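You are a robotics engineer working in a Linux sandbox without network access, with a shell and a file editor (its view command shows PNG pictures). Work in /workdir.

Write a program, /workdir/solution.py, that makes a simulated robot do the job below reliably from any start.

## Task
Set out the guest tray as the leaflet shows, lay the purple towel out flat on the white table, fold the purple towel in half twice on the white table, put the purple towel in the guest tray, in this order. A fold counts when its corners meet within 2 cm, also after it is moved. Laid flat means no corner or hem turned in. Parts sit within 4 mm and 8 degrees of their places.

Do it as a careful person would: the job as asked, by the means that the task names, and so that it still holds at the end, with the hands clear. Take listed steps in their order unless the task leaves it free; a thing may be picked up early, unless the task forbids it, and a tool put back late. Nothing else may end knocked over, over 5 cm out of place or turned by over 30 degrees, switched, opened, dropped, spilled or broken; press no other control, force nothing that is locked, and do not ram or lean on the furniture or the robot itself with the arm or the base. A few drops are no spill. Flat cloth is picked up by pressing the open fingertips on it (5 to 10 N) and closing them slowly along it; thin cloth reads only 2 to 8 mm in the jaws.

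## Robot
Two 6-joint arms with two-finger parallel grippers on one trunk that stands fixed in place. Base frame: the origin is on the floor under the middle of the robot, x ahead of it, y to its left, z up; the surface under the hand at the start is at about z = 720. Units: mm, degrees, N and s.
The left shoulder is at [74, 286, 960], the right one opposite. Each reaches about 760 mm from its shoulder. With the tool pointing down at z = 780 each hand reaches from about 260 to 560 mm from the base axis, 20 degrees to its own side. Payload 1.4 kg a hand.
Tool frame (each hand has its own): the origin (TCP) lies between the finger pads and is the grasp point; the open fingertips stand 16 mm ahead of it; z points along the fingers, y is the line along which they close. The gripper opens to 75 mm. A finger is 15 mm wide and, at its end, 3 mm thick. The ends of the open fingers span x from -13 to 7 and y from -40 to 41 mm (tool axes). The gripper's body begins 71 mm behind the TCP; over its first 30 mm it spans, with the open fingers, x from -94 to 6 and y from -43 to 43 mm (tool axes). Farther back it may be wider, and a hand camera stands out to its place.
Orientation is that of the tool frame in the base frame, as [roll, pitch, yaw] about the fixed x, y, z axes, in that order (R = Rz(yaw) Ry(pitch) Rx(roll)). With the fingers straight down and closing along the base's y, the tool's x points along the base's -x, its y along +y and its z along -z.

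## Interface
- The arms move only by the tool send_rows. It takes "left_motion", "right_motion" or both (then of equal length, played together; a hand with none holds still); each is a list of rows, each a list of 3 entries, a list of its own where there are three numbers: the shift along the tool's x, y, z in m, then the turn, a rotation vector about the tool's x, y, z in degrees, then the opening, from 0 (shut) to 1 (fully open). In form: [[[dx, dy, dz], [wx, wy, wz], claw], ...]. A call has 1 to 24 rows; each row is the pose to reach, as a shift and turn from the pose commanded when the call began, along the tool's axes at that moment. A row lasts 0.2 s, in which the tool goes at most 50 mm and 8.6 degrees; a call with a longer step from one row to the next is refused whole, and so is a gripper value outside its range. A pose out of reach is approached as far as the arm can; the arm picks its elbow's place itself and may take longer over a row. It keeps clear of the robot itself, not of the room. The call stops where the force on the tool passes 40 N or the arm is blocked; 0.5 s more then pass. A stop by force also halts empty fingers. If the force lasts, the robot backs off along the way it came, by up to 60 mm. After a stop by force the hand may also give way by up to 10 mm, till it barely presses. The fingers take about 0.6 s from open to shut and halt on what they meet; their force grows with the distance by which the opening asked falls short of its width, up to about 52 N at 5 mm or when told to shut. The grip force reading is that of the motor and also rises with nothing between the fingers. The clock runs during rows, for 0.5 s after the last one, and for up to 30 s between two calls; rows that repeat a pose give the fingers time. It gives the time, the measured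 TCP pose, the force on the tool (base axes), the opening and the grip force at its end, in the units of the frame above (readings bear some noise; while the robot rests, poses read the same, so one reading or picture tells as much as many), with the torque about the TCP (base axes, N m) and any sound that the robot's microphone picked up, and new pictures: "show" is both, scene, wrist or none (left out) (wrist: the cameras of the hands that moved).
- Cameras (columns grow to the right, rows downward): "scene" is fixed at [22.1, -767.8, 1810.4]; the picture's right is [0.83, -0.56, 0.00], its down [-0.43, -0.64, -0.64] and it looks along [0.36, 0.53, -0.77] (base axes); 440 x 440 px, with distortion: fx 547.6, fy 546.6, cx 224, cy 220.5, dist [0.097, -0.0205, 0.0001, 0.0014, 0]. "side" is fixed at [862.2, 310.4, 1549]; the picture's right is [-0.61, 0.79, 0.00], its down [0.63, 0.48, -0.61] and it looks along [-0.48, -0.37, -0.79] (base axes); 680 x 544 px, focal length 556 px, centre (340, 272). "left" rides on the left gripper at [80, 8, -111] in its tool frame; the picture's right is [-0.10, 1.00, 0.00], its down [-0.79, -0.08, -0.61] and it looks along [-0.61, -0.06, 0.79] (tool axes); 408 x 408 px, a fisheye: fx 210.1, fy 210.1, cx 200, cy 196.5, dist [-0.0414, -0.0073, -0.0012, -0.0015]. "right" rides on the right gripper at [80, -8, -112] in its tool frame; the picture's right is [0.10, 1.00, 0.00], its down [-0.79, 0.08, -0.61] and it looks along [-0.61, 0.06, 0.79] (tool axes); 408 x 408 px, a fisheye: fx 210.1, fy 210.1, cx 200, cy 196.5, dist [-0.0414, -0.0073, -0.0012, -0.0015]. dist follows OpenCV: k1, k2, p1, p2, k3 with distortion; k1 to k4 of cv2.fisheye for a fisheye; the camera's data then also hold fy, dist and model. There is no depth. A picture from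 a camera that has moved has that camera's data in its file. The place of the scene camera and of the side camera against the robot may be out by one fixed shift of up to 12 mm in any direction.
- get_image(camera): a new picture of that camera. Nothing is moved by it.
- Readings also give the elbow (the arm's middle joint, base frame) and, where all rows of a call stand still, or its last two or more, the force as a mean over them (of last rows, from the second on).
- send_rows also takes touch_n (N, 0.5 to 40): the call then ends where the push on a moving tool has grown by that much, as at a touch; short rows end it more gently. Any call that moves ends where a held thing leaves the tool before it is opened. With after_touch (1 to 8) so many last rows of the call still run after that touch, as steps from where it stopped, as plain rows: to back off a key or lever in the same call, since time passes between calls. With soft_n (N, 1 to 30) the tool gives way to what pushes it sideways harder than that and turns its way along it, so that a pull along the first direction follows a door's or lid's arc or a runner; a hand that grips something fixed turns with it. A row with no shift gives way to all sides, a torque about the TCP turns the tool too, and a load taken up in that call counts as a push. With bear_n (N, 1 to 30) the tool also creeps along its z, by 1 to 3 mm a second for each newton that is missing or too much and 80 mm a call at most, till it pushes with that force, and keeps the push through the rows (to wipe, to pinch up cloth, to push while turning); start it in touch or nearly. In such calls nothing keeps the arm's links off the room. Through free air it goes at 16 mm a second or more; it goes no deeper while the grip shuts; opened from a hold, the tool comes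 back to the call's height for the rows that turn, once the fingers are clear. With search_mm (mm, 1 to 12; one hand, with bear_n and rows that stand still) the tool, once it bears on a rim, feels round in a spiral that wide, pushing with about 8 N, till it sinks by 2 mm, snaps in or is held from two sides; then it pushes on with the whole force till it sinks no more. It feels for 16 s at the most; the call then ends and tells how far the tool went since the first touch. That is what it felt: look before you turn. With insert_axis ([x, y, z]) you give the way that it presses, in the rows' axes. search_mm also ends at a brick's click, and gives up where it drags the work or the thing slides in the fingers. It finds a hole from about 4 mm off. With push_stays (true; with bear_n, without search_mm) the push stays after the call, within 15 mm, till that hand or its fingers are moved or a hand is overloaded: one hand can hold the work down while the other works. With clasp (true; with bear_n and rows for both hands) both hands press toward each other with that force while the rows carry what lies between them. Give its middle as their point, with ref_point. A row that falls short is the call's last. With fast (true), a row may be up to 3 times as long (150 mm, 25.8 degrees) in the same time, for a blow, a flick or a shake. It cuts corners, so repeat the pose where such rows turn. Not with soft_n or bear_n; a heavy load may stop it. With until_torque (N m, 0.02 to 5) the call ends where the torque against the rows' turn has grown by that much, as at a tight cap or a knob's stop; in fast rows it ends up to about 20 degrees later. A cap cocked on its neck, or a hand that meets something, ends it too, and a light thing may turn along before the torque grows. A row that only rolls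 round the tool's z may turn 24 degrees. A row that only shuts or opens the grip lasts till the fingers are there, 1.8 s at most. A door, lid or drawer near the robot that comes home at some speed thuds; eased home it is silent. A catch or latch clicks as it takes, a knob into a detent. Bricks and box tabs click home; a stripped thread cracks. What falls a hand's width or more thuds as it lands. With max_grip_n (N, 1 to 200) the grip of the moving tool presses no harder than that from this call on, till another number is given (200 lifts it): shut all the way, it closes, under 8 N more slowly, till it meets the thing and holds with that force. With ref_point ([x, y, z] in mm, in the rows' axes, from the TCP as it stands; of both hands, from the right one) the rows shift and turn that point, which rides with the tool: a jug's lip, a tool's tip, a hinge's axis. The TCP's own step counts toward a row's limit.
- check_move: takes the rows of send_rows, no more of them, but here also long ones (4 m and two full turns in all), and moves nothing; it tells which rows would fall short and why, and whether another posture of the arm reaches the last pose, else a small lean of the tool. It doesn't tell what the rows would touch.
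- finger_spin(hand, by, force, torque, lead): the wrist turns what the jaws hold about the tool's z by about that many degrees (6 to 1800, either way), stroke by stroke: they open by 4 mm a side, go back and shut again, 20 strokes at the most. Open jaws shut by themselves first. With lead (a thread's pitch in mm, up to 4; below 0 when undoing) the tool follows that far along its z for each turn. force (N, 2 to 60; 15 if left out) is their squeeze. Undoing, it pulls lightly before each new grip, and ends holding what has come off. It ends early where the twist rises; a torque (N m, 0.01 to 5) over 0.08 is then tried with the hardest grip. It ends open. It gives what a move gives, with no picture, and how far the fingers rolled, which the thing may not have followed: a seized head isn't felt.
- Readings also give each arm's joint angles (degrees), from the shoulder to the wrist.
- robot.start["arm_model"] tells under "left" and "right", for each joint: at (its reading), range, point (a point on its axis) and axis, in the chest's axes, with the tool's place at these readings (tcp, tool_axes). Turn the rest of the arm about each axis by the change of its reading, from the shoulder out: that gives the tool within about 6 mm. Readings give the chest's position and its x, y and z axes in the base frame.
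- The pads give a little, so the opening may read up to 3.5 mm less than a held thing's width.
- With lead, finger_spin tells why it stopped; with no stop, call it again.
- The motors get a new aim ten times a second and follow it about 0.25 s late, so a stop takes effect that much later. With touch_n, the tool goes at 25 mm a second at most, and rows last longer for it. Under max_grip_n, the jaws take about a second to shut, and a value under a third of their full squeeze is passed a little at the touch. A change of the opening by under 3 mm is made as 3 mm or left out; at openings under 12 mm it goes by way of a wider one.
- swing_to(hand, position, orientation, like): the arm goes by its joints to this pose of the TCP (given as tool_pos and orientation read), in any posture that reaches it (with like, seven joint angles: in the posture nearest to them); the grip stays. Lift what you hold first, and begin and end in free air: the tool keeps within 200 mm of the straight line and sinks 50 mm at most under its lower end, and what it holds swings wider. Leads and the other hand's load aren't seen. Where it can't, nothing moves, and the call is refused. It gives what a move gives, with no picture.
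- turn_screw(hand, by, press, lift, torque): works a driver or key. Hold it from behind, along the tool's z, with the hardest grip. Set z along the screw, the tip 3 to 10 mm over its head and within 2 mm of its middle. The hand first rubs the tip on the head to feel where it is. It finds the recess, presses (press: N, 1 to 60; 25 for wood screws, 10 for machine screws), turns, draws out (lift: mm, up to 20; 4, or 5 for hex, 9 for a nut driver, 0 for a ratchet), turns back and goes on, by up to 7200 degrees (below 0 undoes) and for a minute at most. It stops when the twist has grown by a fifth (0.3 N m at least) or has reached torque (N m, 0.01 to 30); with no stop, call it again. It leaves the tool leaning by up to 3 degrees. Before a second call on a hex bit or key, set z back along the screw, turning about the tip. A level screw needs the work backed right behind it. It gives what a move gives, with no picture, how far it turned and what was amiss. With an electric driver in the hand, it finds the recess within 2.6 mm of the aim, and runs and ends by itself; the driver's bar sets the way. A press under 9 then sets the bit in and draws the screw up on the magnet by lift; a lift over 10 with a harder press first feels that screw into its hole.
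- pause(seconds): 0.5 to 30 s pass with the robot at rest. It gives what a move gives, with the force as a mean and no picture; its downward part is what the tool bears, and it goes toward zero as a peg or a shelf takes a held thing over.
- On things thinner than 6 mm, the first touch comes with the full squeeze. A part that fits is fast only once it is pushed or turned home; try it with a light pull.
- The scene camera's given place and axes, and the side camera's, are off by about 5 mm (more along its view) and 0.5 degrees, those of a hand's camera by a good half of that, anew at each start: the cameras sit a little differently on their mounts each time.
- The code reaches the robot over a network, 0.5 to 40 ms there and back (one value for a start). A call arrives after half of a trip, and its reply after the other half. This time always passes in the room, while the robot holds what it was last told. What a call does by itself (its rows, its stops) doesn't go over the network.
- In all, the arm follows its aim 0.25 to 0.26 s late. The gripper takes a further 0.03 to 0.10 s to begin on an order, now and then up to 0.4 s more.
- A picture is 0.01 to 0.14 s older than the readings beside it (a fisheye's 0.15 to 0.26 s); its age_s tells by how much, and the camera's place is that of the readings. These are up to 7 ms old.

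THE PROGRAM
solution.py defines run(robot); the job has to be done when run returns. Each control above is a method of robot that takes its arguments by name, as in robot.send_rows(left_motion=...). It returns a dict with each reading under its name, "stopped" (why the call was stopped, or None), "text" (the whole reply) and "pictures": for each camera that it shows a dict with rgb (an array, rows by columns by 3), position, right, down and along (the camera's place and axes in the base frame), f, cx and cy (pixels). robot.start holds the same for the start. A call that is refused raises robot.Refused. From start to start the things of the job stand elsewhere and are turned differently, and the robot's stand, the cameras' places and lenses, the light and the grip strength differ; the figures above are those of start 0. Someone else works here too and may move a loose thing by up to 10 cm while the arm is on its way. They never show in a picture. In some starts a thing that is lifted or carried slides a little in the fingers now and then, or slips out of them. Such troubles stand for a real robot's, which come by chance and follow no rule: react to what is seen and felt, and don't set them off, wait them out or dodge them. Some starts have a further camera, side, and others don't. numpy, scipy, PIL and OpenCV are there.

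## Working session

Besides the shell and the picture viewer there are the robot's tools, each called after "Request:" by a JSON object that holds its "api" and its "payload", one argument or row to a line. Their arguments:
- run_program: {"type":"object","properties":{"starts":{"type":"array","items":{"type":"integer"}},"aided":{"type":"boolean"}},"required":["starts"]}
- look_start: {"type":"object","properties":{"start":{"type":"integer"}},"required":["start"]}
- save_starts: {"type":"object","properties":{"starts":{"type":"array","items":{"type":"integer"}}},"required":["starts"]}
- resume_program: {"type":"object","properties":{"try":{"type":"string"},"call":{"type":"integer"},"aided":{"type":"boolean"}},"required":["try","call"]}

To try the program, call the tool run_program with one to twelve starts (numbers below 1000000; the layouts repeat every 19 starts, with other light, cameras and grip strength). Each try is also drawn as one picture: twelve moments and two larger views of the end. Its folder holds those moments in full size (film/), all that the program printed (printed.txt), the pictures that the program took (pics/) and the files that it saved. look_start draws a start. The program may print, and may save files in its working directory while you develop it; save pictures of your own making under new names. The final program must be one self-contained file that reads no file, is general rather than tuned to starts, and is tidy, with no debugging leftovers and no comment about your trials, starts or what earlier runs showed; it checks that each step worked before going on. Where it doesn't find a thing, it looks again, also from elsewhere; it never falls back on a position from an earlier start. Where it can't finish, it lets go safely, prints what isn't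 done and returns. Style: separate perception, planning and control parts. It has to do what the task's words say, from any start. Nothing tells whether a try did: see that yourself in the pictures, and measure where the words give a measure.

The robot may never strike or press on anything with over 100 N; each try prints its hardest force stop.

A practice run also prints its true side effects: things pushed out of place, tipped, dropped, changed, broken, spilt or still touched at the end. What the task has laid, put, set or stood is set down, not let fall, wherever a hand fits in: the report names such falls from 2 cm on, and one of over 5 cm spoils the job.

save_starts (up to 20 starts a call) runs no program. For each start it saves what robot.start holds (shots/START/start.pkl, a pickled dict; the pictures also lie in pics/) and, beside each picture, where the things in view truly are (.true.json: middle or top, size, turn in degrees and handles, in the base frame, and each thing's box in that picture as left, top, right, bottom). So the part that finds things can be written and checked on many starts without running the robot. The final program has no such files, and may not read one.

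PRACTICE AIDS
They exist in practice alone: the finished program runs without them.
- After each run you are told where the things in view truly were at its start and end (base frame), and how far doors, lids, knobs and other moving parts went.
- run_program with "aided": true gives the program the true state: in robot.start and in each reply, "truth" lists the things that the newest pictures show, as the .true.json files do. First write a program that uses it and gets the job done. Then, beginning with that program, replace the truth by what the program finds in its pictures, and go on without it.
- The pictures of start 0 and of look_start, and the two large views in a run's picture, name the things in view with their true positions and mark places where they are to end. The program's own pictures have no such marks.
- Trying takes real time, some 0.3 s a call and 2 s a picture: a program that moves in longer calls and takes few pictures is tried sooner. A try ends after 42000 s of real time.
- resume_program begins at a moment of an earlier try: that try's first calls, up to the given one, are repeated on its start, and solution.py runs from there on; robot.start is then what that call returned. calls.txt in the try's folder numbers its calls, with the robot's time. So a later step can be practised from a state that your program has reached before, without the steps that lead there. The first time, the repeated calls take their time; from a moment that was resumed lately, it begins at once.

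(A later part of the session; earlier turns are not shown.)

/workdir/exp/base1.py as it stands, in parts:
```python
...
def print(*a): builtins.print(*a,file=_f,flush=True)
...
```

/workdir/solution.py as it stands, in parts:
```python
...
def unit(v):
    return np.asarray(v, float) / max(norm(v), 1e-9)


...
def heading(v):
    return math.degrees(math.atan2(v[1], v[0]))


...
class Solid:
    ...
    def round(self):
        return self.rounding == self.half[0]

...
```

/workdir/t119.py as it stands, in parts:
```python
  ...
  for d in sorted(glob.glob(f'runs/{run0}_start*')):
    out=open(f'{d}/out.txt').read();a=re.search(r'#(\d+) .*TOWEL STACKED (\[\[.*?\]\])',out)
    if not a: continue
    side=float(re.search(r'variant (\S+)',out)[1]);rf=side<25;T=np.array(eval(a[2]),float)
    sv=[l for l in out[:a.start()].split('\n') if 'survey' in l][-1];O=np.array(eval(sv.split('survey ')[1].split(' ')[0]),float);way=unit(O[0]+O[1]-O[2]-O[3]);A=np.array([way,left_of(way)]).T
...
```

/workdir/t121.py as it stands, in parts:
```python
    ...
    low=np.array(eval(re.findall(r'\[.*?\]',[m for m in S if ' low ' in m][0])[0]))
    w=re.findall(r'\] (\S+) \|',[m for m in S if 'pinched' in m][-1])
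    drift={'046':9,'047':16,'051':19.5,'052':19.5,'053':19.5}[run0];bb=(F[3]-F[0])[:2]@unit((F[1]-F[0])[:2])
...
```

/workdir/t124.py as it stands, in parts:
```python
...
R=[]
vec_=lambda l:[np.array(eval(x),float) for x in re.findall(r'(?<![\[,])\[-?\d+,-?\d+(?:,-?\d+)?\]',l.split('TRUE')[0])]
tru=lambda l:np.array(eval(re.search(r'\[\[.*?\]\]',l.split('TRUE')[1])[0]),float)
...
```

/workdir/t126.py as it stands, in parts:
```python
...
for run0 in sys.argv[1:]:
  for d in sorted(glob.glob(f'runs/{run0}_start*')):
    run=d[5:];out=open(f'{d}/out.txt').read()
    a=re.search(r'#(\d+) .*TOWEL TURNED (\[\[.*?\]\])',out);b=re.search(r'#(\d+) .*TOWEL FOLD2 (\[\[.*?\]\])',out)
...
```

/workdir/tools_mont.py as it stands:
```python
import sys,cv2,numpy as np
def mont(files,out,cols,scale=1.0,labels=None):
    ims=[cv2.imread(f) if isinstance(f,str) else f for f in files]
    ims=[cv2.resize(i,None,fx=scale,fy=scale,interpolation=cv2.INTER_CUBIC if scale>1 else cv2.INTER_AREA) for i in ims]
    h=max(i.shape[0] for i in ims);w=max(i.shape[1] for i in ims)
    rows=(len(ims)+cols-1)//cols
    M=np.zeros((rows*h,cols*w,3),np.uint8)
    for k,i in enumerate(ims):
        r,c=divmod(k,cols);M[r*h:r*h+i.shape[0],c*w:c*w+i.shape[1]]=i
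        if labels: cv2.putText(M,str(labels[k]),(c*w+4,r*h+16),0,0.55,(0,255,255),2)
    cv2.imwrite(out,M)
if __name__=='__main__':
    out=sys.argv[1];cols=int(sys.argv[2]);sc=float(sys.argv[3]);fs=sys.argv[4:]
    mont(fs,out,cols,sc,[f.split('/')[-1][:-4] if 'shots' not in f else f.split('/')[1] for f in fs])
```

```bash
cd /workdir; python - <<'E'
import re
out=open('runs/051_start192/out.txt').read()
a=re.search(r'#(\d+) .*TOWEL FLAT',out);b=re.search(r'#(\d+) .*TOWEL FOLD1 (\[\[.*?\]\])',out)
print(out[a.start():b.end()+100])
E
cat dbg.py; cat exp/dev.py; cat src/f_towel.py
```

```text
#291 t=485 w=1707 TOWEL FLAT [[672, 49, 727], [667, 318, 723], [253, 308, 725], [259, 32, 723]] sides [269 414 276 413] top 727.0 open 1.0
#295 t=494 w=1732 corner [266,33] [264,35] TRUE [[672,49,727],[667,318,723],[253,308,725],[259,32,723]] 1.0
#296 t=494 w=1733 corner [260,310] [254,310] TRUE [[672,49,727],[667,318,723],[253,308,725],[259,32,723]] 1.0
#298 t=496 w=1748 touched [269,64,728] [-1,-1,8] | [258,290,723] [-2,0,8] |
#299 t=497 w=1756 pressed [269,64,727] [0,1,9] | [259,291,723] [0,0,8] |
#299 t=497 w=1756 touch right 727.4 [0,1,9]
#299 t=497 w=1756 touch left 723.0 [0,0,8]
#302 t=499 w=1773 corner [264,35] [267,37] TRUE [[672,49,727],[667,318,723],[252,307,725],[261,32,723]] 1.0
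#303 t=499 w=1774 corner [254,310] [254,309] TRUE [[672,49,727],[667,318,723],[252,307,725],[261,32,723]] 1.0
#306 t=503 w=1789 touched [272,68,727] [-1,1,7] | [258,290,723] [-3,2,10] |
#307 t=504 w=1796 pressed [272,67,726] [0,1,9] | [257,290,722] [-1,1,11] |
#308 t=506 w=1815 pinched [283,68,727] [-1,-1,11] 4.2 | [272,290,722] [-2,1,12] 2.8 |
#311 t=510 w=1849 goal [501,44] [512,47]
#312 t=510 w=1851 goal [493,312] [505,318] TRUE [[510,45,727],[501,316,723],[250,290,969],[246,41,940]] 0.66
#314 t=514 w=1879 goal [512,47] [513,43]
#315 t=514 w=1881 goal [505,318] [498,314] TRUE [[510,45,727],[501,316,723],[439,304,810],[423,70,784]] 0.52
#315 t=514 w=1881 short (np.float64(17.1),74) (np.float64(17.6),63)
#317 t=515 w=1892 goal [513,43] [513,43]
#318 t=515 w=1894 goal [498,314] [498,314] TRUE [[510,45,727],[501,316,723],[453,298,805],[437,61,777]] 0.52
#318 t=515 w=1894 short (np.float64(8.5),62) (np.float64(6.6),48)
#320 t=516 w=1907 goal [513,43] [514,42]
#321 t=516 w=1909 goal [498,314] [498,314] TRUE [[510,45,727],[501,316,723],[456,298,807],[444,65,779]] 0.51
#321 t=516 w=1909 short (np.float64(2.2),55) (np.float64(2.8),45)
#323 t=519 w=1931 low [0,0,0] [-2,0,1]
#330 t=533 w=1972 survey [[506,46],[484,314],[286,326],[303,40]] [203,198] [287,269] TRUE [[510,45,725],[501,316,723],[500,314,729],[507,54,741]] 0.51
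#330 t=533 w=1972 TOWEL FOLD1 [[510, 45, 725], [501, 316, 723], [500, 314, 729], [507, 54, 741]] sides [271   6 260  18] top 746.0 open 0.51
#332 t=536 w=1986 touched [322,184,726] [-1,1,7] |
#333
from lib import *
import pickle,glob
from tools_mont import mont
np.set_printoptions(precision=1,suppress=True,linewidth=220)
def logs(run):
    f=open(glob.glob(f'/workdir/runs/{run}/log.pkl')[0],'rb');out=[]
    while True:
        try: out.append(pickle.load(f))
        except Exception: return out
        for p in out[-1][2].get('pictures',{}).values():
            if np.ndim(p['rgb'])==1: p['rgb']=cv2.imdecode(p['rgb'],1)
class Done(Exception): pass
class Replay:
    Refused=Done
    def __init__(s,run): s.log=logs(run);s.start=s.log[0][2];s.n=0
    def __getattr__(s,name):
        def call(**kw):
            s.n+=1
            if s.n>=len(s.log) or s.log[s.n][0]!=name: raise Done(f'{s.n} {name}')
            return s.log[s.n][2]
        return call
def draw(view,points=None,sc=2,col=(0,255,255),im=None,px=None):
    if im is None: im=cv2.resize(np.clip(view.rgb[...,::-1],0,255).astype(np.uint8),None,fx=sc,fy=sc,interpolation=cv2.INTER_CUBIC)
    if points is not None: px=view.project(np.array(points))
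    if px is not None:
        for u in px.reshape(-1,2): cv2.circle(im,(int((u[0]+.5)*sc),int((u[1]+.5)*sc)),1,col,-1)
    return im
def views(run):
    """[(n, side, View, true corners, hand pose)] of a run that began with begin()"""
    import os
    fn=f'/workdir/tmp/v_{run}.pkl';log=logs(run)
    rp=Replay(run);body=Body(rp);scene=Scene(body);truth={}
    def tr(res):
        for t in res.get('truth',[]): truth[t['name']]=t
    tr(log[0][2])
    if os.path.exists(fn): saved=pickle.load(open(fn,'rb'))
    else:
        if truth: scene.tray=on_floor(truth['bamboo guest tray']['centre']);scene.board=scene.tray@on_floor(BOARD_MIDDLE)
        for n,(name,kw,res) in enumerate(log[:17]):
            if name=='get_image' and kw['camera'] in('left','right'):
                rp.n=n-1;scene.sight_tray(getattr(body,kw['camera']))
            elif n and 'clock' in res and 'left_tool_pos' in res: body.take(res)
        saved={a.side:(a.model.errors,a.mount.p,a.mount.R) for a in(body.left,body.right)};pickle.dump(saved,open(fn,'wb'))
    for a in(body.left,body.right): a.model.errors=saved[a.side][0];a.mount=Pose(*saved[a.side][1:])
    out=[]
    for n,(name,kw,res) in enumerate(log):
        tr(res)
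        if 'left_joint angles' in res and name!='get_image': body.take(res)
        if n>8 and name=='get_image' and kw['camera'] in('left','right'):
            a=getattr(body,kw['camera']);rp.n=n-1
            out.append((n,a.side,a.picture(),np.array(truth['purple towel']['own_corners']) if truth else None,a.pose))
    return out
def topdown(v,x0,x1,y0,y1,z=724,res=1.0):
    X,Y=np.meshgrid(np.arange(x1,x0,-res),np.arange(y1,y0,-res),indexing='ij');px=v.project(np.stack([X,Y,X*0+z],-1))
    im=np.clip(sample(v.rgb,px),0,255)*(0.3+0.7*v.shows(px))[...,None]
    return np.ascontiguousarray(im[...,::-1].astype(np.uint8)),(lambda p:(int((y1-p[1])/res),int((x1-p[0])/res)))
NAMES={'shampoo bottle':'small shampoo bottle','conditioner bottle':'small conditioner bottle','body wash bottle':'small body wash bottle','lotion bottle':'small lotion bottle','soap dish':'china soap dish','soap':'guest soap','jar':'cotton pad jar','lid':'wooden jar lid'}
def shots(run,tags=None,names=None):
    """views of a parts run with .tag .name .truth .n .tray"""
    log=logs(run);T=pickle.load(open(f'/workdir/runs/{run}/tags.pkl','rb'));out=[];W=[]
    for n,(tag,name,cp,cR,mp,mR,op,hp,hR,tray,truth) in T.items():
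        if (tags and tag not in tags) or (names and name not in names): continue
        v=View(log[n][2]['pictures']['right'],Pose(cp,cR),Pose(mp,mR),op,W);v.tag,v.name,v.truth,v.n,v.tray,v.run=tag,name,truth,n,on_floor(tray),run;out.append(v)
    return out
def true_pose(v,name):
    t=v.truth[NAMES[name]];return on_floor(t['centre'],t['yaw']+90,t['foot_top_z'][0])
def grid(ims,cols):
    ims=ims+[ims[0]*0]*(-len(ims)%cols);return np.vstack([np.hstack(ims[i:i+cols]) for i in range(0,len(ims),cols)])
class Sc:
    def __init__(s,v): s.tray=v.tray;s.board=v.tray@on_floor(BOARD_MIDDLE);s.bay_taken=False
def true_parts(v):
    parts=leaflet_parts()
    for p in parts: p.pose=true_pose(v,p.name)
    return parts
def outline(v,part,pose,im=None,col=(0,255,255),sc=2):
    return draw(v,pose.outward(silhouette(part.shape,pose.inward(v.camera.p),3/210)[0]),sc=sc,im=im,col=col)
def seen(run,tag=None):
    """Views of a whole run, with .n .side .tag .truth .tray .pose (hand)"""
    log=logs(run);f=open(f'/workdir/runs/{run}/views.pkl','rb');out=[];W={'left':[],'right':[]}
    while True:
        try: d=pickle.load(f)
        except Exception: return out
        if tag and tag not in d['tag']: continue
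        v=View(log[d['n']][2]['pictures'][d['side']],Pose(*d['camera']),Pose(*d['mount']),d['opening'],W[d['side']])
        v.n,v.side,v.tag,v.truth,v.tray,v.pose,v.run=d['n'],d['side'],d['tag'],d['truth'],Pose(*d['tray']),Pose(*d['hand']),run;out.append(v)
# ---------------------------------------------------------------- development harness
import os, pickle, builtins, traceback, copy
real_run = run
np.set_printoptions(precision=1, suppress=True, linewidth=220)
START = int(os.getcwd().split('start')[-1].split('_')[0]) if 'start' in os.getcwd() else 0
VARIANT = START // 19
_out = open('out.txt', 'w') if 'runs' in os.getcwd() else None
def say(*a): builtins.print(*a, file=_out, flush=True)
def wall():
    open('.t', 'w').write('x'); return os.stat('.t').st_mtime
class Recorder:
    def __init__(s, robot):
        s.robot = robot; s.start = robot.start; s.Refused = robot.Refused; s.truth = {}; s.raw = {}; s.scene = s.frame = s.view = None; s.fv = open('views.pkl', 'wb'); s.n = 0; s.t0 = wall(); s.f = open('log.pkl', 'wb'); s.clock = 0
        s.keep('start', {}, robot.start)
    def keep(s, name, kw, res):
        for t in res.get('truth', []): s.raw[t['name']] = t
        if getattr(s.scene, 'centred', 0) and s.frame is None and 'bamboo guest tray' in s.raw:
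            t = s.raw['bamboo guest tray']; s.frame = s.scene.tray @ on_floor(t['centre'], t['yaw'] + 90).inverse(); say('frame', s.scene.tray.p - at_height(t['centre'], 0), round(s.frame.yaw, 1))
        for k, t in s.raw.items():
            s.truth[k] = t if s.frame is None or 'centre' not in t else {**t, 'centre': s.frame.outward(t['centre']), 'yaw': t.get('yaw', 0) + s.frame.yaw, **({'own_corners': s.frame.outward(t['own_corners'])} if 'own_corners' in t else {})}
        s.clock = res.get('clock', s.clock); small = dict(res); s.flush_view()
        if name != 'start': small['pictures'] = {k: {**p, 'rgb': cv2.imencode('.jpg', np.asarray(p['rgb']), [cv2.IMWRITE_JPEG_QUALITY, 97, cv2.IMWRITE_JPEG_SAMPLING_FACTOR, cv2.IMWRITE_JPEG_SAMPLING_FACTOR_444])[1].ravel()} for k, p in res.get('pictures', {}).items()}
        pickle.dump((name, kw, small), s.f); s.f.flush(); return res
    def flush_view(s):
        if s.view is not None and s.scene is not None and s.scene.tray is not None:
            n, side, v, hand, tag, truth = s.view
            pickle.dump(dict(n=n, side=side, camera=(v.camera.p, v.camera.R), mount=(v.mount.p, v.mount.R), opening=v.opening, hand=(hand.p, hand.R), tag=tag, tray=(s.scene.tray.p, s.scene.tray.R), truth=truth), s.fv); s.fv.flush()
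        s.view = None
    def __getattr__(s, name):
        def call(**kw):
            s.n += 1
            res = s.keep(name, kw, getattr(s.robot, name)(**kw))
            odd = [f'{k}:{str(v)[:70]}' for k, v in res.items() if ('short' in k or 'sound' in k or 'reach' in k) and v]
            if res.get('stopped') or odd: say(f'   #{s.n} t={s.clock}', (res.get('stopped') or '')[:90], odd or '')
            return res
        return call
    def mark(s, *a): say(f'#{s.n} t={s.clock:.0f} w={wall() - s.t0:.0f}', *a)
    def state(s, body, scene):
        pickle.dump(dict(n=s.n, tray=(scene.tray.p, scene.tray.R), board=(scene.board.p, scene.board.R), truth=s.truth, start={k: v for k, v in s.start.items() if k != 'pictures'} | {'pictures': {k: {**p, 'rgb': None} for k, p in s.start['pictures'].items()}},
                         **{a.side: (a.aim.pose.p, a.aim.pose.R, a.aim.opening, a.aim.press, a.aim.slack, a.model.errors, a.model.sightings, a.mount.p, a.mount.R) for a in (body.left, body.right)}), open(f'state{s.n}.pkl', 'wb'))
    def towel(s, tag='', cam=None):
        if cam: s.get_image(camera=cam)
        if 'purple towel' not in s.truth: return s.mark('STAGE', tag)
        t = s.truth['purple towel']; C = np.array(t['own_corners'])
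        s.mark('TOWEL', tag, np.round(C).astype(int).tolist(), 'sides', np.linalg.norm(C - np.roll(C, -1, 0), axis=1).astype(int), 'top', t['top_z'], 'open', t['lies_open']); return C
REC = []
def fmt(a):
    if isinstance(a, (tuple, list)) and any(isinstance(b, np.ndarray) for b in a): return ' '.join(fmt(b) for b in a) + ' |'
    return str(np.round(a).astype(int).tolist()).replace(' ', '') if isinstance(a, np.ndarray) else str(a).replace(', ', ',')
NAMES={'shampoo bottle':'small shampoo bottle','conditioner bottle':'small conditioner bottle','body wash bottle':'small body wash bottle','lotion bottle':'small lotion bottle','soap dish':'china soap dish','soap':'guest soap','jar':'cotton pad jar','lid':'wooden jar lid'}
def trace(*a, truth=False, part=None):
    t = REC[0].truth.get('purple towel') if truth else None; more = ['TRUE', fmt(np.array(t['own_corners'])), t['lies_open']] if t else []
    if part is not None and NAMES[part.name] in REC[0].truth:
        q = REC[0].truth[NAMES[part.name]]; T = REC[0].truth['bamboo guest tray']['centre']; c = at_height(q['centre'], q['foot_top_z'][0])
        more = ['| err', fmt(part.pose.outward(UP * part.shape.height / 2) - q['centre']), 'seat', fmt(c - at_height(T, 0) - part.seat), 'tilt', q['tilt']]
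    REC[0].mark(*[fmt(round(b, 1) if isinstance(b, float) else b) for b in a], *more)
def keep_tags(rec, scene):
    tags = {}; look = scene.look
    def tagged(arm):
        v = look(arm); import sys; f = sys._getframe(2); w = f.f_locals.get('self'); p = f.f_locals.get('wanted') or f.f_locals.get('part') or getattr(w, 'load', None)
        if arm.side == 'right':
            tags[rec.n] = (f.f_code.co_name, p and p.name, v.camera.p, v.camera.R, v.mount.p, v.mount.R, v.opening, arm.pose.p, arm.pose.R, scene.tray.p, dict(rec.truth)); pickle.dump(tags, open('tags.pkl', 'wb'))
        return v
    scene.look = tagged
def begin(robot, teach=('left', 'right')):
    rec = Recorder(robot); REC[:] = [rec]; body = Body(rec); scene = Scene(body); L, R = body.left, body.right
    if rec.truth:
        t = rec.truth['bamboo guest tray']['centre']; scene.tray = on_floor(t); scene.board = scene.tray @ on_floor(BOARD_MIDDLE)
    rec.fake = getattr(type(robot), 'fake', False)
    if rec.fake: scene.sight_tray = lambda arm: True; scene.look = lambda arm: arm.picture()
    scene.get_ready()
    rec.mark('taught')
    return rec, body, scene, L, R
def resumed(robot, path):
    S = pickle.load(open(path, 'rb')); now = robot.start; rec = Recorder(robot); REC[:] = [rec]; rec.start = S['start']; rec.truth = {**S['truth'], **rec.truth}; rec.fake = False
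    body = Body(rec); scene = Scene(body); scene.tray = Pose(*S['tray']); scene.board = Pose(*S['board'])
    for a in (body.left, body.right):
        v = S[a.side]; a.aim = Aim(Pose(v[0], v[1]), v[2], slack=v[4]); a.model.errors, a.model.sightings, a.mount = v[5], v[6], Pose(v[7], v[8])
    body.pause(0.5)
    return rec, body, scene, body.left, body.right
_picture, _scene_init = Arm.picture, Scene.__init__
def picture(arm):
    import sys; v = _picture(arm); f = sys._getframe(1); tag = []
    while f and len(tag) < 5: tag.append(f.f_code.co_name); f = f.f_back
    if REC: REC[0].view = (REC[0].n, arm.side, v, arm.pose, tag, dict(REC[0].truth))
    return v
def scene_init(s, body): _scene_init(s, body); REC[0].scene = s
Arm.picture, Scene.__init__ = picture, scene_init
_centre = Scene.centre_on_robot
def centre(s): s.first = s.tray; _centre(s); s.centred = 1
Scene.centre_on_robot = centre
def whole(robot):
    rec = Recorder(robot); REC[:] = [rec]; rec.fake = getattr(type(robot), 'fake', False)
    if rec.fake: fake_all(rec)
    real_run(rec); rec.mark('DONE'); rec.flush_view()
def fake_all(rec):
    def ready(scene):
        scene.tray = on_floor(rec.truth['bamboo guest tray']['centre']); scene.board = scene.tray @ on_floor(BOARD_MIDDLE)
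    Scene.find_tray = ready; Scene.sight_tray = lambda s, arm: True; Scene.look = lambda s, arm: arm.picture()
    def true(p):
        t = rec.truth[NAMES[p.name]]; return on_floor(t['centre'], t['yaw'] + 90, t['foot_top_z'][0])
    G = globals(); G['locate'] = lambda p, *s: p.pose or true(p); G['fit_part'] = lambda s, p, pose, *a: Sighting(pose, 100, 100, .5)
    TrayWork.on_seat = lambda w, p, pose, *a: norm((pose.p - w.seat_of(p).p)[:2]) < 9; take = TrayWork.take
    def t(w, p, g):
        R = w.arm; jaws = R.jaws
        def j(o, **k): jaws(g.width); R.width = g.width
        R.jaws = j; take(w, p, g); R.jaws = jaws
    TrayWork.take = t
    if os.environ.get('NOPARTS'): TrayWork.set_out = lambda w: None
    seq = []
    def rect(c, hx, hy, h=0, hems=(True, False)): return Outline([np.array(c) + turned(vec(a * hx, b * hy), h) for a, b in ((1, -1), (1, 1), (-1, 1), (-1, -1))], 1, hems)
    def find(*a):
        if not seq:
            p = Workplace(rec.scene.board); C = np.array(rec.truth['purple towel']['own_corners'])[:, :2]
            seq.extend([Outline(C, 1, (True, False)), rect((p.near + 205, p.middle), 205, 135), rect((394, p.middle), 102, 135), rect((432, p.middle + 90), 102, 135, -43), rect(p.turned, 135, 102, 4, (False, True)),
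                        rect((392, p.turned[1]), 68, 102, 0, (False, True)), rect(p.stacked + 25, 68, 102, 38, (False, True)), rect(p.stacked + vec(*eval(os.environ.get('OFF', '0,0'))), 102, 68, p.stacked_heading + float(os.environ.get('DH', 0))), rect(rec.scene.tray.p[:2] + BAY, 102, 68)])
            if C[:2, 0].mean() < p.far - 30: seq.insert(1, rect((p.far - 120, p.middle), 120, 135))
        return seq.pop(0)
    G['find_towel'] = find; ClothSight.edge = ClothSight.stripe = lambda *a, **k: None; ClothSight.corner = lambda s, guess, *a: guess; ClothSight.hems_beyond = lambda *a: 0.0
def run(robot):
    try: globals().get('experiment', whole)(robot)
    except Exception: say('CRASH', *[l.split(', ', 1)[-1][:150] for l in traceback.format_exc().split('\n')[1:] if l.startswith('  File') or not l.startswith(' ')][-6:]); builtins.print('failed, see out.txt')


# =============================================================================
# Perception: the towel
# =============================================================================

CLOTH_RIM = 2.5
HEM_BAND = 7.5


def left_of(way):
    return vec(-way[1], way[0])


class Line:
    """A line on the table through `point`; `normal` points off the cloth."""

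    def __init__(self, point, normal):
        self.point, self.normal = np.array(point[:2], float), unit(normal)

    def beyond(self, point):
        return float((point[:2] - self.point) @ self.normal)

    def moved(self, distance):
        return Line(self.point + self.normal * distance, self.normal)

    def foot(self, point):
        return point[:2] - self.normal * self.beyond(point)

    def meet(self, other):
        return np.linalg.solve([self.normal, other.normal], [self.normal @ self.point, other.normal @ other.point])


def line_through(found, middle, normal, length):
    """The line through most of these (place along, offset from) a line by `middle`; None if too few agree."""
    if len(found) < 5:
        return None
    places, shifts = np.array(found).T
    weights = (np.abs(shifts - np.median(shifts)) < 4 + 0.1 * length) * 1.0
    design = np.c_[np.ones(len(places)), places]
    for scale in (6.0, 3.0, 2.0, 2.0):
        shift, slope = np.linalg.solve(design.T @ (design * weights[:, None]) + np.diag([1e-6, 150.0]), design.T @ (weights * shifts))
        weights = 1 / (1 + ((shifts - shift - slope * places) / scale) ** 2) ** 2
    if weights.sum() < 3.5:
        return None
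    return Line(middle + normal * (shift + 0.25), normal - slope * left_of(normal))


class ClothSight:
    """What a few pictures show of the purple cloth, asked for by places in the world."""

    def __init__(self, *views):
        self.views = views
        self.layers = []
        for view in views:
            purple = np.clip(view.saturation / 0.3 - 0.5, 0, 1) * view.coloured(268, 27, 0.0, 25)
            self.layers.append(np.dstack([purple, view.unknown()]).astype(np.float32))

    def purple(self, places, z):
        """From 0 to 1 at each place, as the nearest camera that sees it has it; nan where none does."""
        points = np.concatenate([places, np.full(places.shape[:-1] + (1,), z)], axis=-1)
        result, nearest = np.full(places.shape[:-1], np.nan), np.full(places.shape[:-1], np.inf)
        for view, layers in zip(self.views, self.layers):
            values = sample(layers, view.project(points))
            distance = np.linalg.norm(points - view.camera.p, axis=-1)
            better = (values[..., 1] < 0.1) & (distance < nearest)
            result[better], nearest[better] = values[..., 0][better], distance[better]
        return result

    def _across(self, middle, normal, length, z, offsets):
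        """Pairs of a place along the line through `middle` and the purple at these offsets from it."""
        along = np.arange(-length / 2, length / 2 + 1, 3.0)
        return zip(along, self.purple(middle + along[:, None, None] * left_of(normal) + offsets[None, :, None] * normal, z))

    def border(self, middle, normal, length, z, reach=20.0, outermost=False):
        """The line near `middle` where the purple ends toward `normal`; None if it isn't seen."""
        offsets, found = np.arange(-reach - 10, reach + 4, 0.5), []
        for place, profile in self._across(middle, normal, length, z, offsets):
            ends = [k for k in np.flatnonzero((profile[:-1] > 0.5) & (profile[1:] <= 0.5))
                    if 20 <= k < len(offsets) - 6 and (profile[k - 20:k] > 0.5).all() and (profile[k + 1:k + 6] <= 0.5).all()]
            if ends:
                found.append((place, offsets[ends].max() if outermost else min(offsets[ends], key=abs)))
        return line_through(found, middle, normal, length)

    def base(self, middle, normal, length, reach):
        """Where the cloth meets the table, seen from beyond that edge: its cut side is purple even at a hem."""
        offsets, found = np.arange(-reach, reach + 4, 0.5), []
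        for place, profile in self._across(middle, normal, length, TABLE + 1, offsets):
            last = np.flatnonzero(profile > 0.15).max(initial=-1)
            if 0 <= last < len(offsets) - 5 and not np.isnan(profile[last:last + 5]).any():
                found.append((place, offsets[last]))
        return line_through(found, middle, normal, length)

    def edge(self, middle, normal, length, z, reach=20.0, hem=False):
        """An outer edge of the cloth. At a hem a white band lies beyond the purple."""
        if hem and all(Line(middle, normal).beyond(view.camera.p) > 50 for view in self.views):
            return self.base(middle, normal, length, max(reach, 20.0))
        line = self.border(middle, normal, length, z, reach, outermost=not hem)
        return line and line.moved(HEM_BAND if hem else -CLOTH_RIM)

    def hems_beyond(self, middle, normal, z):
        """How far the outermost of several hems lies beyond `middle`, seen from over them; None if none is seen."""
        top, lower = self.border(middle, normal, 45.0, z, 35.0), self.base(middle, normal, 45.0, 36.0)
        return top and max(HEM_BAND - top.beyond(middle), -lower.beyond(middle) - CLOTH_RIM if lower else -np.inf)

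    def stripe(self, middle, normal, length, z, reach=28.0):
        near = self.border(middle - normal * STRIPE_WIDTH / 2, normal, length, z, reach)
        far = near and self.border(near.point + near.normal * STRIPE_WIDTH, -near.normal, length, z, 7.0)
        return far and Line((near.point + far.point) / 2, near.normal - far.normal)

    def corner(self, guess, way, side, z, reach, hems):
        """Where the edges that face `way` and `side` meet near the guess; None unless both are seen."""
        lines = [Line(guess, way), Line(guess, side)]
        for search in (reach, 8.0):
            for k in (1, 0):
                own, other = lines[k], lines[1 - k]
                middle = own.foot(own.meet(other) - other.normal * 45)
                lines[k] = self.edge(middle, own.normal, 66.0, z, search, hems[k])
                if lines[k] is None:
                    return None
        return lines[0].meet(lines[1])


class Outline:
    """The towel as it lies: its corners far right, far left, near left and near right, and the area it covers.

    `hems` tells whether the stripes run along its far edge, and whether along its right one.
    """

    def __init__(self, corners, area, hems):
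        self.corners, self.area, self.hems = np.array(corners), area, hems
        self.far_right, self.far_left, self.near_left, self.near_right = self.corners
        self.middle = self.corners.mean(axis=0)
        self.ahead = unit(self.far_right + self.far_left - self.near_left - self.near_right)
        self.left = left_of(self.ahead)
        self.half = vec(self.ahead @ (self.far_right + self.far_left - 2 * self.middle),
                        self.left @ (self.far_left + self.near_left - 2 * self.middle)) / 2
        self.lengths = vec(norm(self.far_right - self.near_right), norm(self.far_left - self.near_left))
        self.widths = vec(norm(self.near_left - self.near_right), norm(self.far_left - self.far_right))


def find_towel(sight, z, near_corner, far_corner):
    """The outline of the largest piece of purple cloth between these bounds; None unless it is seen well."""
    cell = 2.0
    places = np.stack(np.meshgrid(*[np.arange(low, high, cell) for low, high in zip(near_corner, far_corner)],
                                  indexing="ij"), axis=-1)
    purple = sight.purple(places, z)
    cloth = cv2.morphologyEx((purple > 0.5).astype(np.uint8), cv2.MORPH_OPEN, np.ones((3, 3)))
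    cloth = ndimage.binary_fill_holes(cv2.morphologyEx(cloth, cv2.MORPH_CLOSE, np.ones((11, 11)), borderValue=0))
    labels, count = ndimage.label(cloth)
    if count == 0:
        return None
    cloth = labels == 1 + np.argmax(np.bincount(labels.ravel())[1:])
    around = ndimage.binary_dilation(cloth, iterations=3) & ~cloth
    if cloth.sum() * cell ** 2 < 12000 or np.isnan(purple[around]).mean() > 0.25:
        return None
    slopes = np.array(np.gradient(cv2.GaussianBlur(np.nan_to_num(purple, nan=1.0), (0, 0), 1.5)))
    across_stripes = np.sum((slopes[0] + 1j * slopes[1])[ndimage.binary_erosion(cloth, iterations=6)] ** 2)
    grain = np.angle(across_stripes, deg=True) / 2
    ahead, hems = direction(wrap(grain, 90.0)), (abs(grain) < 45, abs(grain) >= 45)
    points, corners = places[cloth], []
    for end, flank in ((1, -1), (1, 1), (-1, 1), (-1, -1)):
        way, side = ahead * end, left_of(ahead) * flank
        rough = points[np.argmax(points @ (way + side))]
        fine = sight.corner(rough, way, side, z, 14.0, hems)
        corners.append(fine if fine is not None and norm(fine - rough) < 14 else rough)
    return Outline(corners, cloth.sum() * cell ** 2, hems)
```

```bash
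cd /workdir; grep -o "drift=[0-9.]*, short=-14" runs/049_start171/solution.py runs/050_start171/solution.py runs/045_start171/solution.py 2>&1 | head; ls runs/049_start171; cat > t127.py <<'E'
from dbg import *
import sys,re,glob
R=[];names='y cerr cerr0 gerr gerr1 ptip w yb dz ltip hov hovz lerr lgerr lres side'.split()
V=lambda l:[np.array(eval(x),float) for x in re.findall(r'(?<![\[,])\[-?\d+,-?\d+(?:,-?\d+)?\]',l.split('TRUE')[0])]
T=lambda l:np.array(eval(l.split('TRUE')[1].split()[0]),float)
for run0 in sys.argv[1:]:
  for d in sorted(glob.glob(f'runs/{run0}_start*')):
    run=d[5:];out=open(f'{d}/out.txt').read()
    a=re.search(r'#(\d+) .*TOWEL FLAT',out);b=re.search(r'#(\d+) .*TOWEL FOLD1 (\[\[.*?\]\])',out)
    if not b: continue
    F=np.array(eval(b[2]),float);S=out[a.start():b.start()].split('\n')
    P=[l for l in S if ' pinched ' in l]
    if len(P)>1: continue
    drift={'046':9,'047':16,'049':16,'050':16}.get(run0,19.5);left=unit((F[1]-F[0])[:2]);bb=(F[3]-F[0])[:2]@left
    Cn=[l for l in S if ' corner ' in l];G=[l for l in S if ' goal ' in l]
    C=T(Cn[-2]);l0=unit((C[2]-C[3])[:2]);est=V(Cn[-2])[-1];est0=V(Cn[-4])[-1];lest=V(Cn[-1])[-1]
    tip=V(P[0])[0];lt=V(P[0])[2];w=float(re.findall(r'\] (\S+) \|',P[0])[0]);H=T(G[-1]);g=V(G[-2])[-1];lg=V(G[-1])[-1];g1=V(G[0])[-1]
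    dz=float(re.search(r'touch right (\S+)',out[a.start():])[1])-723
    row=[bb-drift,(est-C[3,:2])@l0,(est0-C[3,:2])@l0,(g-H[0,:2])@left,(g1-H[0,:2])@left,(tip[:2]-est)@l0-30,w,H[0,1],dz,(lest-lt[:2])@l0-20,(H[3]-H[0])[:2]@left-drift,H[3,2],(lest-C[2,:2])@l0,(lg-H[1,:2])@left,(F[2]-F[1])[:2]@left,heading(l0)-90];R.append(row)
    print(run[:3],run[-3:],' '.join(f'{n} {v:3.0f}' for n,v in zip(names[:11],row)))
R=np.array(R);print(dict(zip(names,np.corrcoef(R.T)[0].round(2).tolist())));print(R.mean(0),R.std(0))
for cols in ('cerr','cerr gerr','cerr gerr ptip','cerr gerr ptip w','cerr0 gerr','hov','hov w','hov hovz','ptip w yb dz','cerr gerr ptip w yb dz'):
    X=np.c_[np.ones(len(R)),R[:,[names.index(c) for c in cols.split()]]];c=np.linalg.lstsq(X,R[:,0],rcond=None)[0];print(cols,c.round(2).tolist(),(R[:,0]-X@c).std().round(1))
E
python t127.py 047 049 050 051
```

```text
runs/049_start171/solution.py:drift=18.0, short=-14
runs/050_start171/solution.py:drift=18.0, short=-14
calls.txt
film
film.png
log.pkl
out.txt
pics
printed.txt
solution.py
state115.pkl
state33.pkl
state72.pkl
state92.pkl
views.pkl
047 171 y -10 cerr   9 cerr0   6 gerr  -0 gerr1   2 ptip  -1 w   7 yb  92 dz   6 ltip  -0 hov  -5
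047 172 y  -4 cerr   5 cerr0   4 gerr  -2 gerr1   1 ptip  -1 w   4 yb 104 dz   3 ltip   1 hov  -3
047 173 y   3 cerr   5 cerr0   5 gerr  -1 gerr1   4 ptip  -2 w   4 yb  62 dz   5 ltip  -0 hov   8
047 174 y  -5 cerr   4 cerr0   5 gerr  -1 gerr1   3 ptip  -1 w   8 yb -26 dz   4 ltip   0 hov   2
047 175 y  -2 cerr   6 cerr0   7 gerr  -0 gerr1   3 ptip  -1 w   4 yb  54 dz   5 ltip   1 hov   2
047 176 y  -8 cerr   4 cerr0   3 gerr  -1 gerr1   4 ptip  -0 w   7 yb  17 dz   1 ltip   0 hov   1
047 177 y  -4 cerr   6 cerr0   6 gerr  -0 gerr1   2 ptip  -1 w   7 yb  56 dz   4 ltip   1 hov   0
047 178 y  -0 cerr   2 cerr0   4 gerr  -3 gerr1   3 ptip  -1 w   4 yb 163 dz   2 ltip   0 hov   7
047 179 y  -0 cerr   4 cerr0  -0 gerr  -1 gerr1   1 ptip  -2 w   6 yb  46 dz   3 ltip  -0 hov  -1
047 180 y  -7 cerr   2 cerr0   3 gerr  -3 gerr1   0 ptip   0 w   4 yb 182 dz   4 ltip   1 hov   9
047 181 y  -6 cerr   5 cerr0   5 gerr  -1 gerr1   7 ptip  -1 w   4 yb  24 dz   0 ltip  -1 hov   7
047 182 y   0 cerr   4 cerr0   4 gerr  -0 gerr1   3 ptip  -0 w   4 yb  70 dz   4 ltip  -2 hov   6
049 171 y  -2 cerr   6 cerr0   7 gerr  -1 gerr1   3 ptip  -2 w   4 yb 120 dz   6 ltip  -0 hov   6
049 172 y  -2 cerr   4 cerr0   4 gerr  -4 gerr1   2 ptip  -1 w   9 yb 108 dz   3 ltip   2 hov   1
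049 173 y   0 cerr   5 cerr0   5 gerr  -1 gerr1   4 ptip  -1 w   4 yb  63 dz   4 ltip   0 hov  13
049 174 y  -1 cerr   4 cerr0   5 gerr  -1 gerr1   4 ptip  -3 w   8 yb -29 dz   4 ltip   2 hov   3
049 175 y  -3 cerr   6 cerr0   6 gerr  -2 gerr1   2 ptip  -2 w   8 yb  57 dz   6 ltip   1 hov   0
049 176 y   2 cerr   5 cerr0   4 gerr   1 gerr1   5 ptip  -3 w   6 yb  19 dz   2 ltip   1 hov   3
049 177 y  -3 cerr   7 cerr0   5 gerr  -1 gerr1   2 ptip  -2 w   7 yb  56 dz   5 ltip  -0 hov   3
049 178 y  -1 cerr   2 cerr0   3 gerr  -4 gerr1  -0 ptip   1 w   4 yb 154 dz   2 ltip   1 hov  15
049 179 y   0 cerr   4 cerr0   4 gerr  -3 gerr1   1 ptip  -3 w   4 yb  59 dz   3 ltip   1 hov   3
049 180 y  -7 cerr   5 cerr0   3 gerr  -3 gerr1   1 ptip   1 w   4 yb 173 dz   3 ltip   0 hov   7
049 181 y  -5 cerr   8 cerr0   6 gerr   0 gerr1   8 ptip   3 w   4 yb  -4 dz   0 ltip   0 hov   3
049 182 y   0 cerr   5 cerr0   4 gerr  -0 gerr1   3 ptip  -1 w   4 yb  53 dz   3 ltip   0 hov  10
050 171 y   1 cerr   5 cerr0   6 gerr  -1 gerr1   1 ptip  -1 w   8 yb 122 dz   6 ltip   1 hov  -0
050 172 y  -0 cerr   4 cerr0   5 gerr  -4 gerr1   2 ptip  -3 w   4 yb 111 dz   3 ltip   1 hov   9
050 173 y  -4 cerr   5 cerr0   5 gerr  -1 gerr1   2 ptip  -2 w   4 yb  63 dz   5 ltip  -0 hov   9
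050 174 y  -5 cerr   5 cerr0   5 gerr  -1 gerr1   3 ptip  -1 w   8 yb -49 dz   4 ltip  -0 hov  -0
050 175 y  -1 cerr   7 cerr0   7 gerr  -1 gerr1   1 ptip  -2 w   4 yb  57 dz   6 ltip   1 hov   2
050 176 y  -2 cerr   5 cerr0   3 gerr  -0 gerr1   3 ptip  -1 w   9 yb  19 dz   2 ltip   0 hov   2
050 177 y  -4 cerr   6 cerr0   6 gerr   1 gerr1   5 ptip  -2 w   7 yb  56 dz   4 ltip   1 hov   6
050 178 y  -2 cerr   4 cerr0   3 gerr  -4 gerr1   2 ptip  -1 w   4 yb 156 dz   2 ltip   2 hov   5
050 179 y  -1 cerr   4 cerr0   4 gerr  -3 gerr1   1 ptip  -2 w   4 yb  47 dz   3 ltip   1 hov   3
050 180 y  -3 cerr   2 cerr0   4 gerr  -4 gerr1  -1 ptip   0 w   4 yb 176 dz   3 ltip   0 hov  11
050 181 y  -5 cerr   8 cerr0   5 gerr  -2 gerr1   7 ptip   4 w   4 yb  -8 dz   1 ltip   0 hov   5
050 182 y   2 cerr   4 cerr0   3 gerr   0 gerr1   1 ptip  -2 w   4 yb  59 dz   4 ltip   0 hov   9
051 190 y -10 cerr   9 cerr0   6 gerr   0 gerr1   2 ptip  -0 w   8 yb 113 dz   6 ltip   0 hov  -2
051 191 y   0 cerr   4 cerr0   4 gerr  -2 gerr1   3 ptip  -4 w   4 yb 108 dz   2 ltip   3 hov   8
051 192 y -10 cerr   5 cerr0   3 gerr  -3 gerr1   2 ptip   0 w   4 yb  45 dz   4 ltip  -0 hov   3
051 193 y  -4 cerr   6 cerr0   5 gerr   0 gerr1   3 ptip  -2 w   8 yb -32 dz   4 ltip  -0 hov  -0
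051 194 y  -6 cerr   8 cerr0   8 gerr   0 gerr1   4 ptip  -2 w   8 yb  48 dz   6 ltip   1 hov   0
051 195 y   1 cerr   4 cerr0   2 gerr  -0 gerr1   3 ptip   2 w   4 yb  17 dz   2 ltip   1 hov   5
051 197 y  -7 cerr   3 cerr0   4 gerr  -5 gerr1   2 ptip  -2 w   4 yb 160 dz   2 ltip   1 hov   4
051 199 y -10 cerr   4 cerr0   3 gerr  -2 gerr1  -1 ptip   1 w   8 yb 171 dz   3 ltip  -1 hov   5
051 200 y   1 cerr   5 cerr0   6 gerr  -1 gerr1   2 ptip  -2 w   4 yb  21 dz   3 ltip  -1 hov   8
051 205 y  -3 cerr   6 cerr0   7 gerr  -0 gerr1   3 ptip  -2 w   8 yb  19 dz   5 ltip  -1 hov   6
051 206 y  -5 cerr   5 cerr0   7 gerr  -4 gerr1   2 ptip  -1 w   4 yb 155 dz   4 ltip   3 hov  11
051 208 y  -8 cerr   4 cerr0   7 gerr  -3 gerr1   1 ptip  -1 w   5 yb 160 dz   4 ltip   2 hov   5
{'y': 1.0, 'cerr': -0.29, 'cerr0': -0.1, 'gerr': 0.12, 'gerr1': 0.04, 'ptip': -0.4, 'w': -0.27, 'yb': -0.16, 'dz': -0.1, 'ltip': 0.21, 'hov': 0.32, 'hovz': -0.02, 'lerr': 0.35, 'lgerr': 0.04, 'lres': 0.01, 'side': -0.21}
[ -3.2   4.9   4.6  -1.6   2.5  -1.    5.5  72.2   3.5   0.5   4.4 775.9   1.5  -1.9  -4.4   1.5] [ 3.5  1.7  1.6  1.6  1.8  1.4  1.8 61.5  1.6  0.9  4.1  5.4  2.1  2.6  2.7  2.4]
cerr [-0.3, -0.58] 3.3
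cerr gerr [3.92, -1.14, 0.97] 3.1
cerr gerr ptip [2.16, -0.98, 0.82, -0.79] 2.9
cerr gerr ptip w [5.47, -0.83, 1.01, -0.94, -0.71] 2.6
cerr0 gerr [-1.08, -0.33, 0.36] 3.4
hov [-4.34, 0.27] 3.3
hov w [-2.85, 0.21, -0.22] 3.3
hov hovz [-59.8, 0.3, 0.07] 3.3
ptip w yb dz [1.42, -1.15, -0.75, -0.01, -0.18] 2.8
cerr gerr ptip w yb dz [6.16, -0.86, 0.77, -0.91, -0.75, -0.01, 0.04] 2.6
```

```bash
cd /workdir; sed -i "s/'049':16,'050':16/'049':18,'050':18/" t127.py; sed -i "s/'ptip w yb dz',/'ptip','ptip w','ptip w yb','ptip w yb hov','ptip w yb ltip side','ptip w yb dz',/" t127.py; python t127.py 047 049 050 051 | tail -18; grep -o "drift=[0-9.]*, short=-14" runs/04[5-7]_start171/solution.py
```

```text
051 208 y  -8 cerr   4 cerr0   7 gerr  -3 gerr1   1 ptip  -1 w   5 yb 160 dz   4 ltip   2 hov   5
{'y': 1.0, 'cerr': -0.31, 'cerr0': -0.11, 'gerr': 0.15, 'gerr1': 0.04, 'ptip': -0.42, 'w': -0.27, 'yb': -0.15, 'dz': -0.08, 'ltip': 0.16, 'hov': 0.27, 'hovz': 0.01, 'lerr': 0.38, 'lgerr': 0.07, 'lres': 0.02, 'side': -0.22}
[ -4.2   4.9   4.6  -1.6   2.5  -1.    5.5  72.2   3.5   0.5   3.4 775.9   1.5  -1.9  -4.4   1.5] [ 3.3  1.7  1.6  1.6  1.8  1.4  1.8 61.5  1.6  0.9  4.1  5.4  2.1  2.6  2.7  2.4]
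cerr [-1.26, -0.59] 3.1
cerr gerr [3.26, -1.18, 1.04] 2.8
cerr gerr ptip [1.54, -1.03, 0.89, -0.78] 2.6
cerr gerr ptip w [4.72, -0.89, 1.08, -0.92, -0.69] 2.3
cerr0 gerr [-1.92, -0.35, 0.41] 3.2
hov [-4.89, 0.21] 3.1
hov w [-2.94, 0.13, -0.31] 3.1
hov hovz [-58.17, 0.25, 0.07] 3.1
ptip [-5.14, -0.99] 3.0
ptip w [-1.86, -1.12, -0.62] 2.7
ptip w yb [-0.15, -1.09, -0.76, -0.01] 2.6
ptip w yb hov [-1.68, -1.07, -0.56, -0.01, 0.17] 2.6
ptip w yb ltip side [-0.39, -1.01, -0.74, -0.01, 0.44, -0.18] 2.6
ptip w yb dz [0.02, -1.13, -0.72, -0.01, -0.15] 2.6
cerr gerr ptip w yb dz [5.22, -0.93, 0.9, -0.88, -0.72, -0.01, 0.07] 2.3
runs/046_start171/solution.py:drift=9.0, short=-14
runs/047_start171/solution.py:drift=16.0, short=-14
```

```bash
cd /workdir; cat > t128.py <<'E'
from dbg import *
import sys,re,glob
V=lambda l:[np.array(eval(x),float) for x in re.findall(r'(?<![\[,])\[-?\d+,-?\d+(?:,-?\d+)?\]',l.split('TRUE')[0])]
T=lambda l:np.array(eval(l.split('TRUE')[1].split()[0]),float)
f=lambda D:str(np.round(D).astype(int).tolist()).replace(' ','')
rows=[]
for run0 in sys.argv[1:]:
  for d in sorted(glob.glob(f'runs/{run0}_start*')):
    run=d[5:];out=open(f'{d}/out.txt').read()
    a=re.search(r'#(\d+) .*TOWEL STACKED (\[\[.*?\]\])',out);b=re.search(r'#(\d+) .*TOWEL END (\[\[.*?\]\])',out)
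    if not b: continue
    side=float(re.search(r'variant (\S+)',out)[1]);far='R' if side<25 else 'L';S=out[a.start():b.start()].split('\n')
    E=np.array(eval(b[2]),float)[[1,2,3,0]];s=f'{far} {run[:3]} {run[-3:]} ys {side:4.0f}'
    for tag in ('over','down'):
        l=[l for l in S if f' {tag} [' in l][-1];v=V(l);tip=v[0] if far=='R' else v[1];C=T(l)[[1,2,3,0]]-tip
        s+=f' {tag} v{f(C[:,1])} z{f(C[:,2])}'
    sp=V([l for l in S if ' spread ' in l][-1]);pr=V([l for l in S if ' pressed ' in l][-1]);k=0 if far=='R' else 2
    s+=f' pr{f(pr[k]-tip)} sp{f(sp[k]-tip)} END v{f(E[:,1]-tip[1])} u{f(E[:,0]-tip[0])}';rows.append(s)
print(*sorted(rows),sep='\n')
E
python t128.py 047 051
```

```text
L 047 171 ys   47 over v[33,35,40,40] z[-14,0,9,17] down v[34,32,35,32] z[-8,5,18,27] pr[-2,5,-14] sp[9,7,-19] END v[48,48,54,50] u[6,4,4,5]
L 047 172 ys   48 over v[41,49,57,47] z[-6,5,25,37] down v[41,48,53,41] z[-4,8,30,41] pr[0,2,-5] sp[15,8,-13] END v[62,62,69,58] u[25,20,21,31]
L 047 178 ys  101 over v[43,51,46,43] z[-5,6,4,24] down v[40,47,44,36] z[-3,8,7,28] pr[-1,3,-6] sp[13,6,-12] END v[61,62,49,49] u[28,18,-5,11]
L 047 180 ys  100 over v[50,41,36,15] z[-143,0,2,-3] down v[-13,37,32,11] z[-24,-1,8,-1] pr[-3,3,-10] sp[5,6,-17] END v[-11,41,47,19] u[-7,13,11,33]
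L 051 190 ys   47 over v[20,33,57,43] z[-9,0,16,14] down v[18,28,48,34] z[-5,7,30,28] pr[-2,5,-10] sp[10,8,-16] END v[47,49,59,46] u[28,25,24,24]
L 051 191 ys   47 over v[39,38,40,54] z[-11,1,12,40] down v[38,35,37,45] z[-6,6,18,48] pr[-2,4,-7] sp[11,5,-12] END v[48,45,53,58] u[32,30,30,29]
L 051 197 ys  101 over v[36,42,42,47] z[-10,5,32,38] down v[36,39,37,42] z[-8,7,35,42] pr[-2,3,-6] sp[12,4,-12] END v[48,54,53,50] u[35,29,29,28]
L 051 199 ys   99 over v[38,41,49,41] z[-11,-1,23,31] down v[34,36,43,35] z[-10,0,27,36] pr[-5,5,-12] sp[4,9,-18] END v[50,56,56,44] u[30,22,21,23]
L 051 206 ys  102 over v[35,35,45,37] z[-6,3,25,34] down v[32,32,41,32] z[-3,5,29,38] pr[0,1,-4] sp[15,9,-11] END v[46,52,58,44] u[32,31,30,30]
L 051 208 ys   99 over v[32,32,49,33] z[-10,0,29,35] down v[30,29,44,28] z[-7,2,33,38] pr[0,2,-4] sp[16,5,-9] END v[45,48,52,37] u[38,33,32,34]
R 047 173 ys   -2 over v[28,44,52,45] z[-34,-25,11,25] down v[23,35,47,38] z[-22,-17,7,16] pr[2,-3,-6] sp[20,-3,-16] END v[41,49,44,44] u[27,19,22,25]
R 047 174 ys  -98 over v[35,8,22,27] z[-139,-77,-35,0] down v[31,9,14,23] z[-21,-16,-4,-9] pr[-1,0,-7] sp[12,2,-15] END v[33,10,21,26] u[14,25,50,40]
R 047 175 ys   -3 over v[36,32,38,25] z[-30,-19,-9,2] down v[25,24,31,20] z[-21,-16,-12,-4] pr[-1,1,-6] sp[11,0,-15] END v[42,40,44,30] u[32,27,34,41]
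R 047 176 ys  -49 over v[40,46,38,28] z[-16,-6,2,35] down v[32,39,34,35] z[-19,-11,-8,27] pr[0,0,-7] sp[18,1,-14] END v[42,50,48,28] u[26,19,31,36]
R 047 177 ys   -3 over v[34,39,51,45] z[-9,-1,17,35] down v[28,35,50,51] z[-15,-7,7,20] pr[1,2,-9] sp[14,0,-15] END v[45,51,57,46] u[37,27,28,29]
R 047 179 ys   -2 over v[30,28,36,19] z[-9,-2,-5,-4] down v[23,24,30,15] z[-18,-11,-16,-10] pr[0,0,-6] sp[17,-2,-12] END v[21,25,38,21] u[12,32,46,45]
R 047 181 ys  -55 over v[36,41,46,34] z[0,16,28,43] down v[33,42,50,44] z[-9,5,15,32] pr[0,2,-7] sp[18,2,-14] END v[44,51,54,44] u[38,30,25,38]
R 047 182 ys   -0 over v[18,41,40,39] z[-14,12,26,30] down v[11,39,43,40] z[-17,0,13,20] pr[0,1,-6] sp[19,0,-16] END v[30,41,43,41] u[33,23,28,28]
R 051 192 ys   -2 over v[32,39,46,35] z[-12,-1,14,28] down v[26,33,45,38] z[-21,-12,3,16] pr[0,0,-7] sp[15,-1,-15] END v[34,39,44,27] u[38,33,28,43]
R 051 193 ys  -99 over v[43,36,41,43] z[-8,5,15,26] down v[39,34,42,47] z[-18,-5,5,13] pr[0,0,-8] sp[22,0,-12] END v[35,44,48,51] u[40,37,37,40]
R 051 194 ys   -1 over v[42,45,43,46] z[-10,-2,6,37] down v[39,40,39,50] z[-20,-13,-5,20] pr[0,1,-7] sp[15,-1,-14] END v[47,52,52,45] u[31,32,31,28]
R 051 195 ys  -49 over v[33,33,37,55] z[-14,-4,7,32] down v[25,30,37,58] z[-19,-12,-4,19] pr[1,1,-6] sp[23,1,-13] END v[26,35,44,52] u[42,40,42,40]
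R 051 200 ys  -55 over v[24,37,35,51] z[-4,2,10,40] down v[20,35,34,58] z[-9,-8,0,22] pr[0,1,-6] sp[15,0,-13] END v[38,46,49,51] u[38,24,27,32]
R 051 205 ys  -51 over v[43,44,44,36] z[-2,4,31,49] down v[38,42,48,47] z[-13,-4,19,36] pr[0,1,-5] sp[15,1,-13] END v[51,57,48,51] u[33,26,31,28]
```

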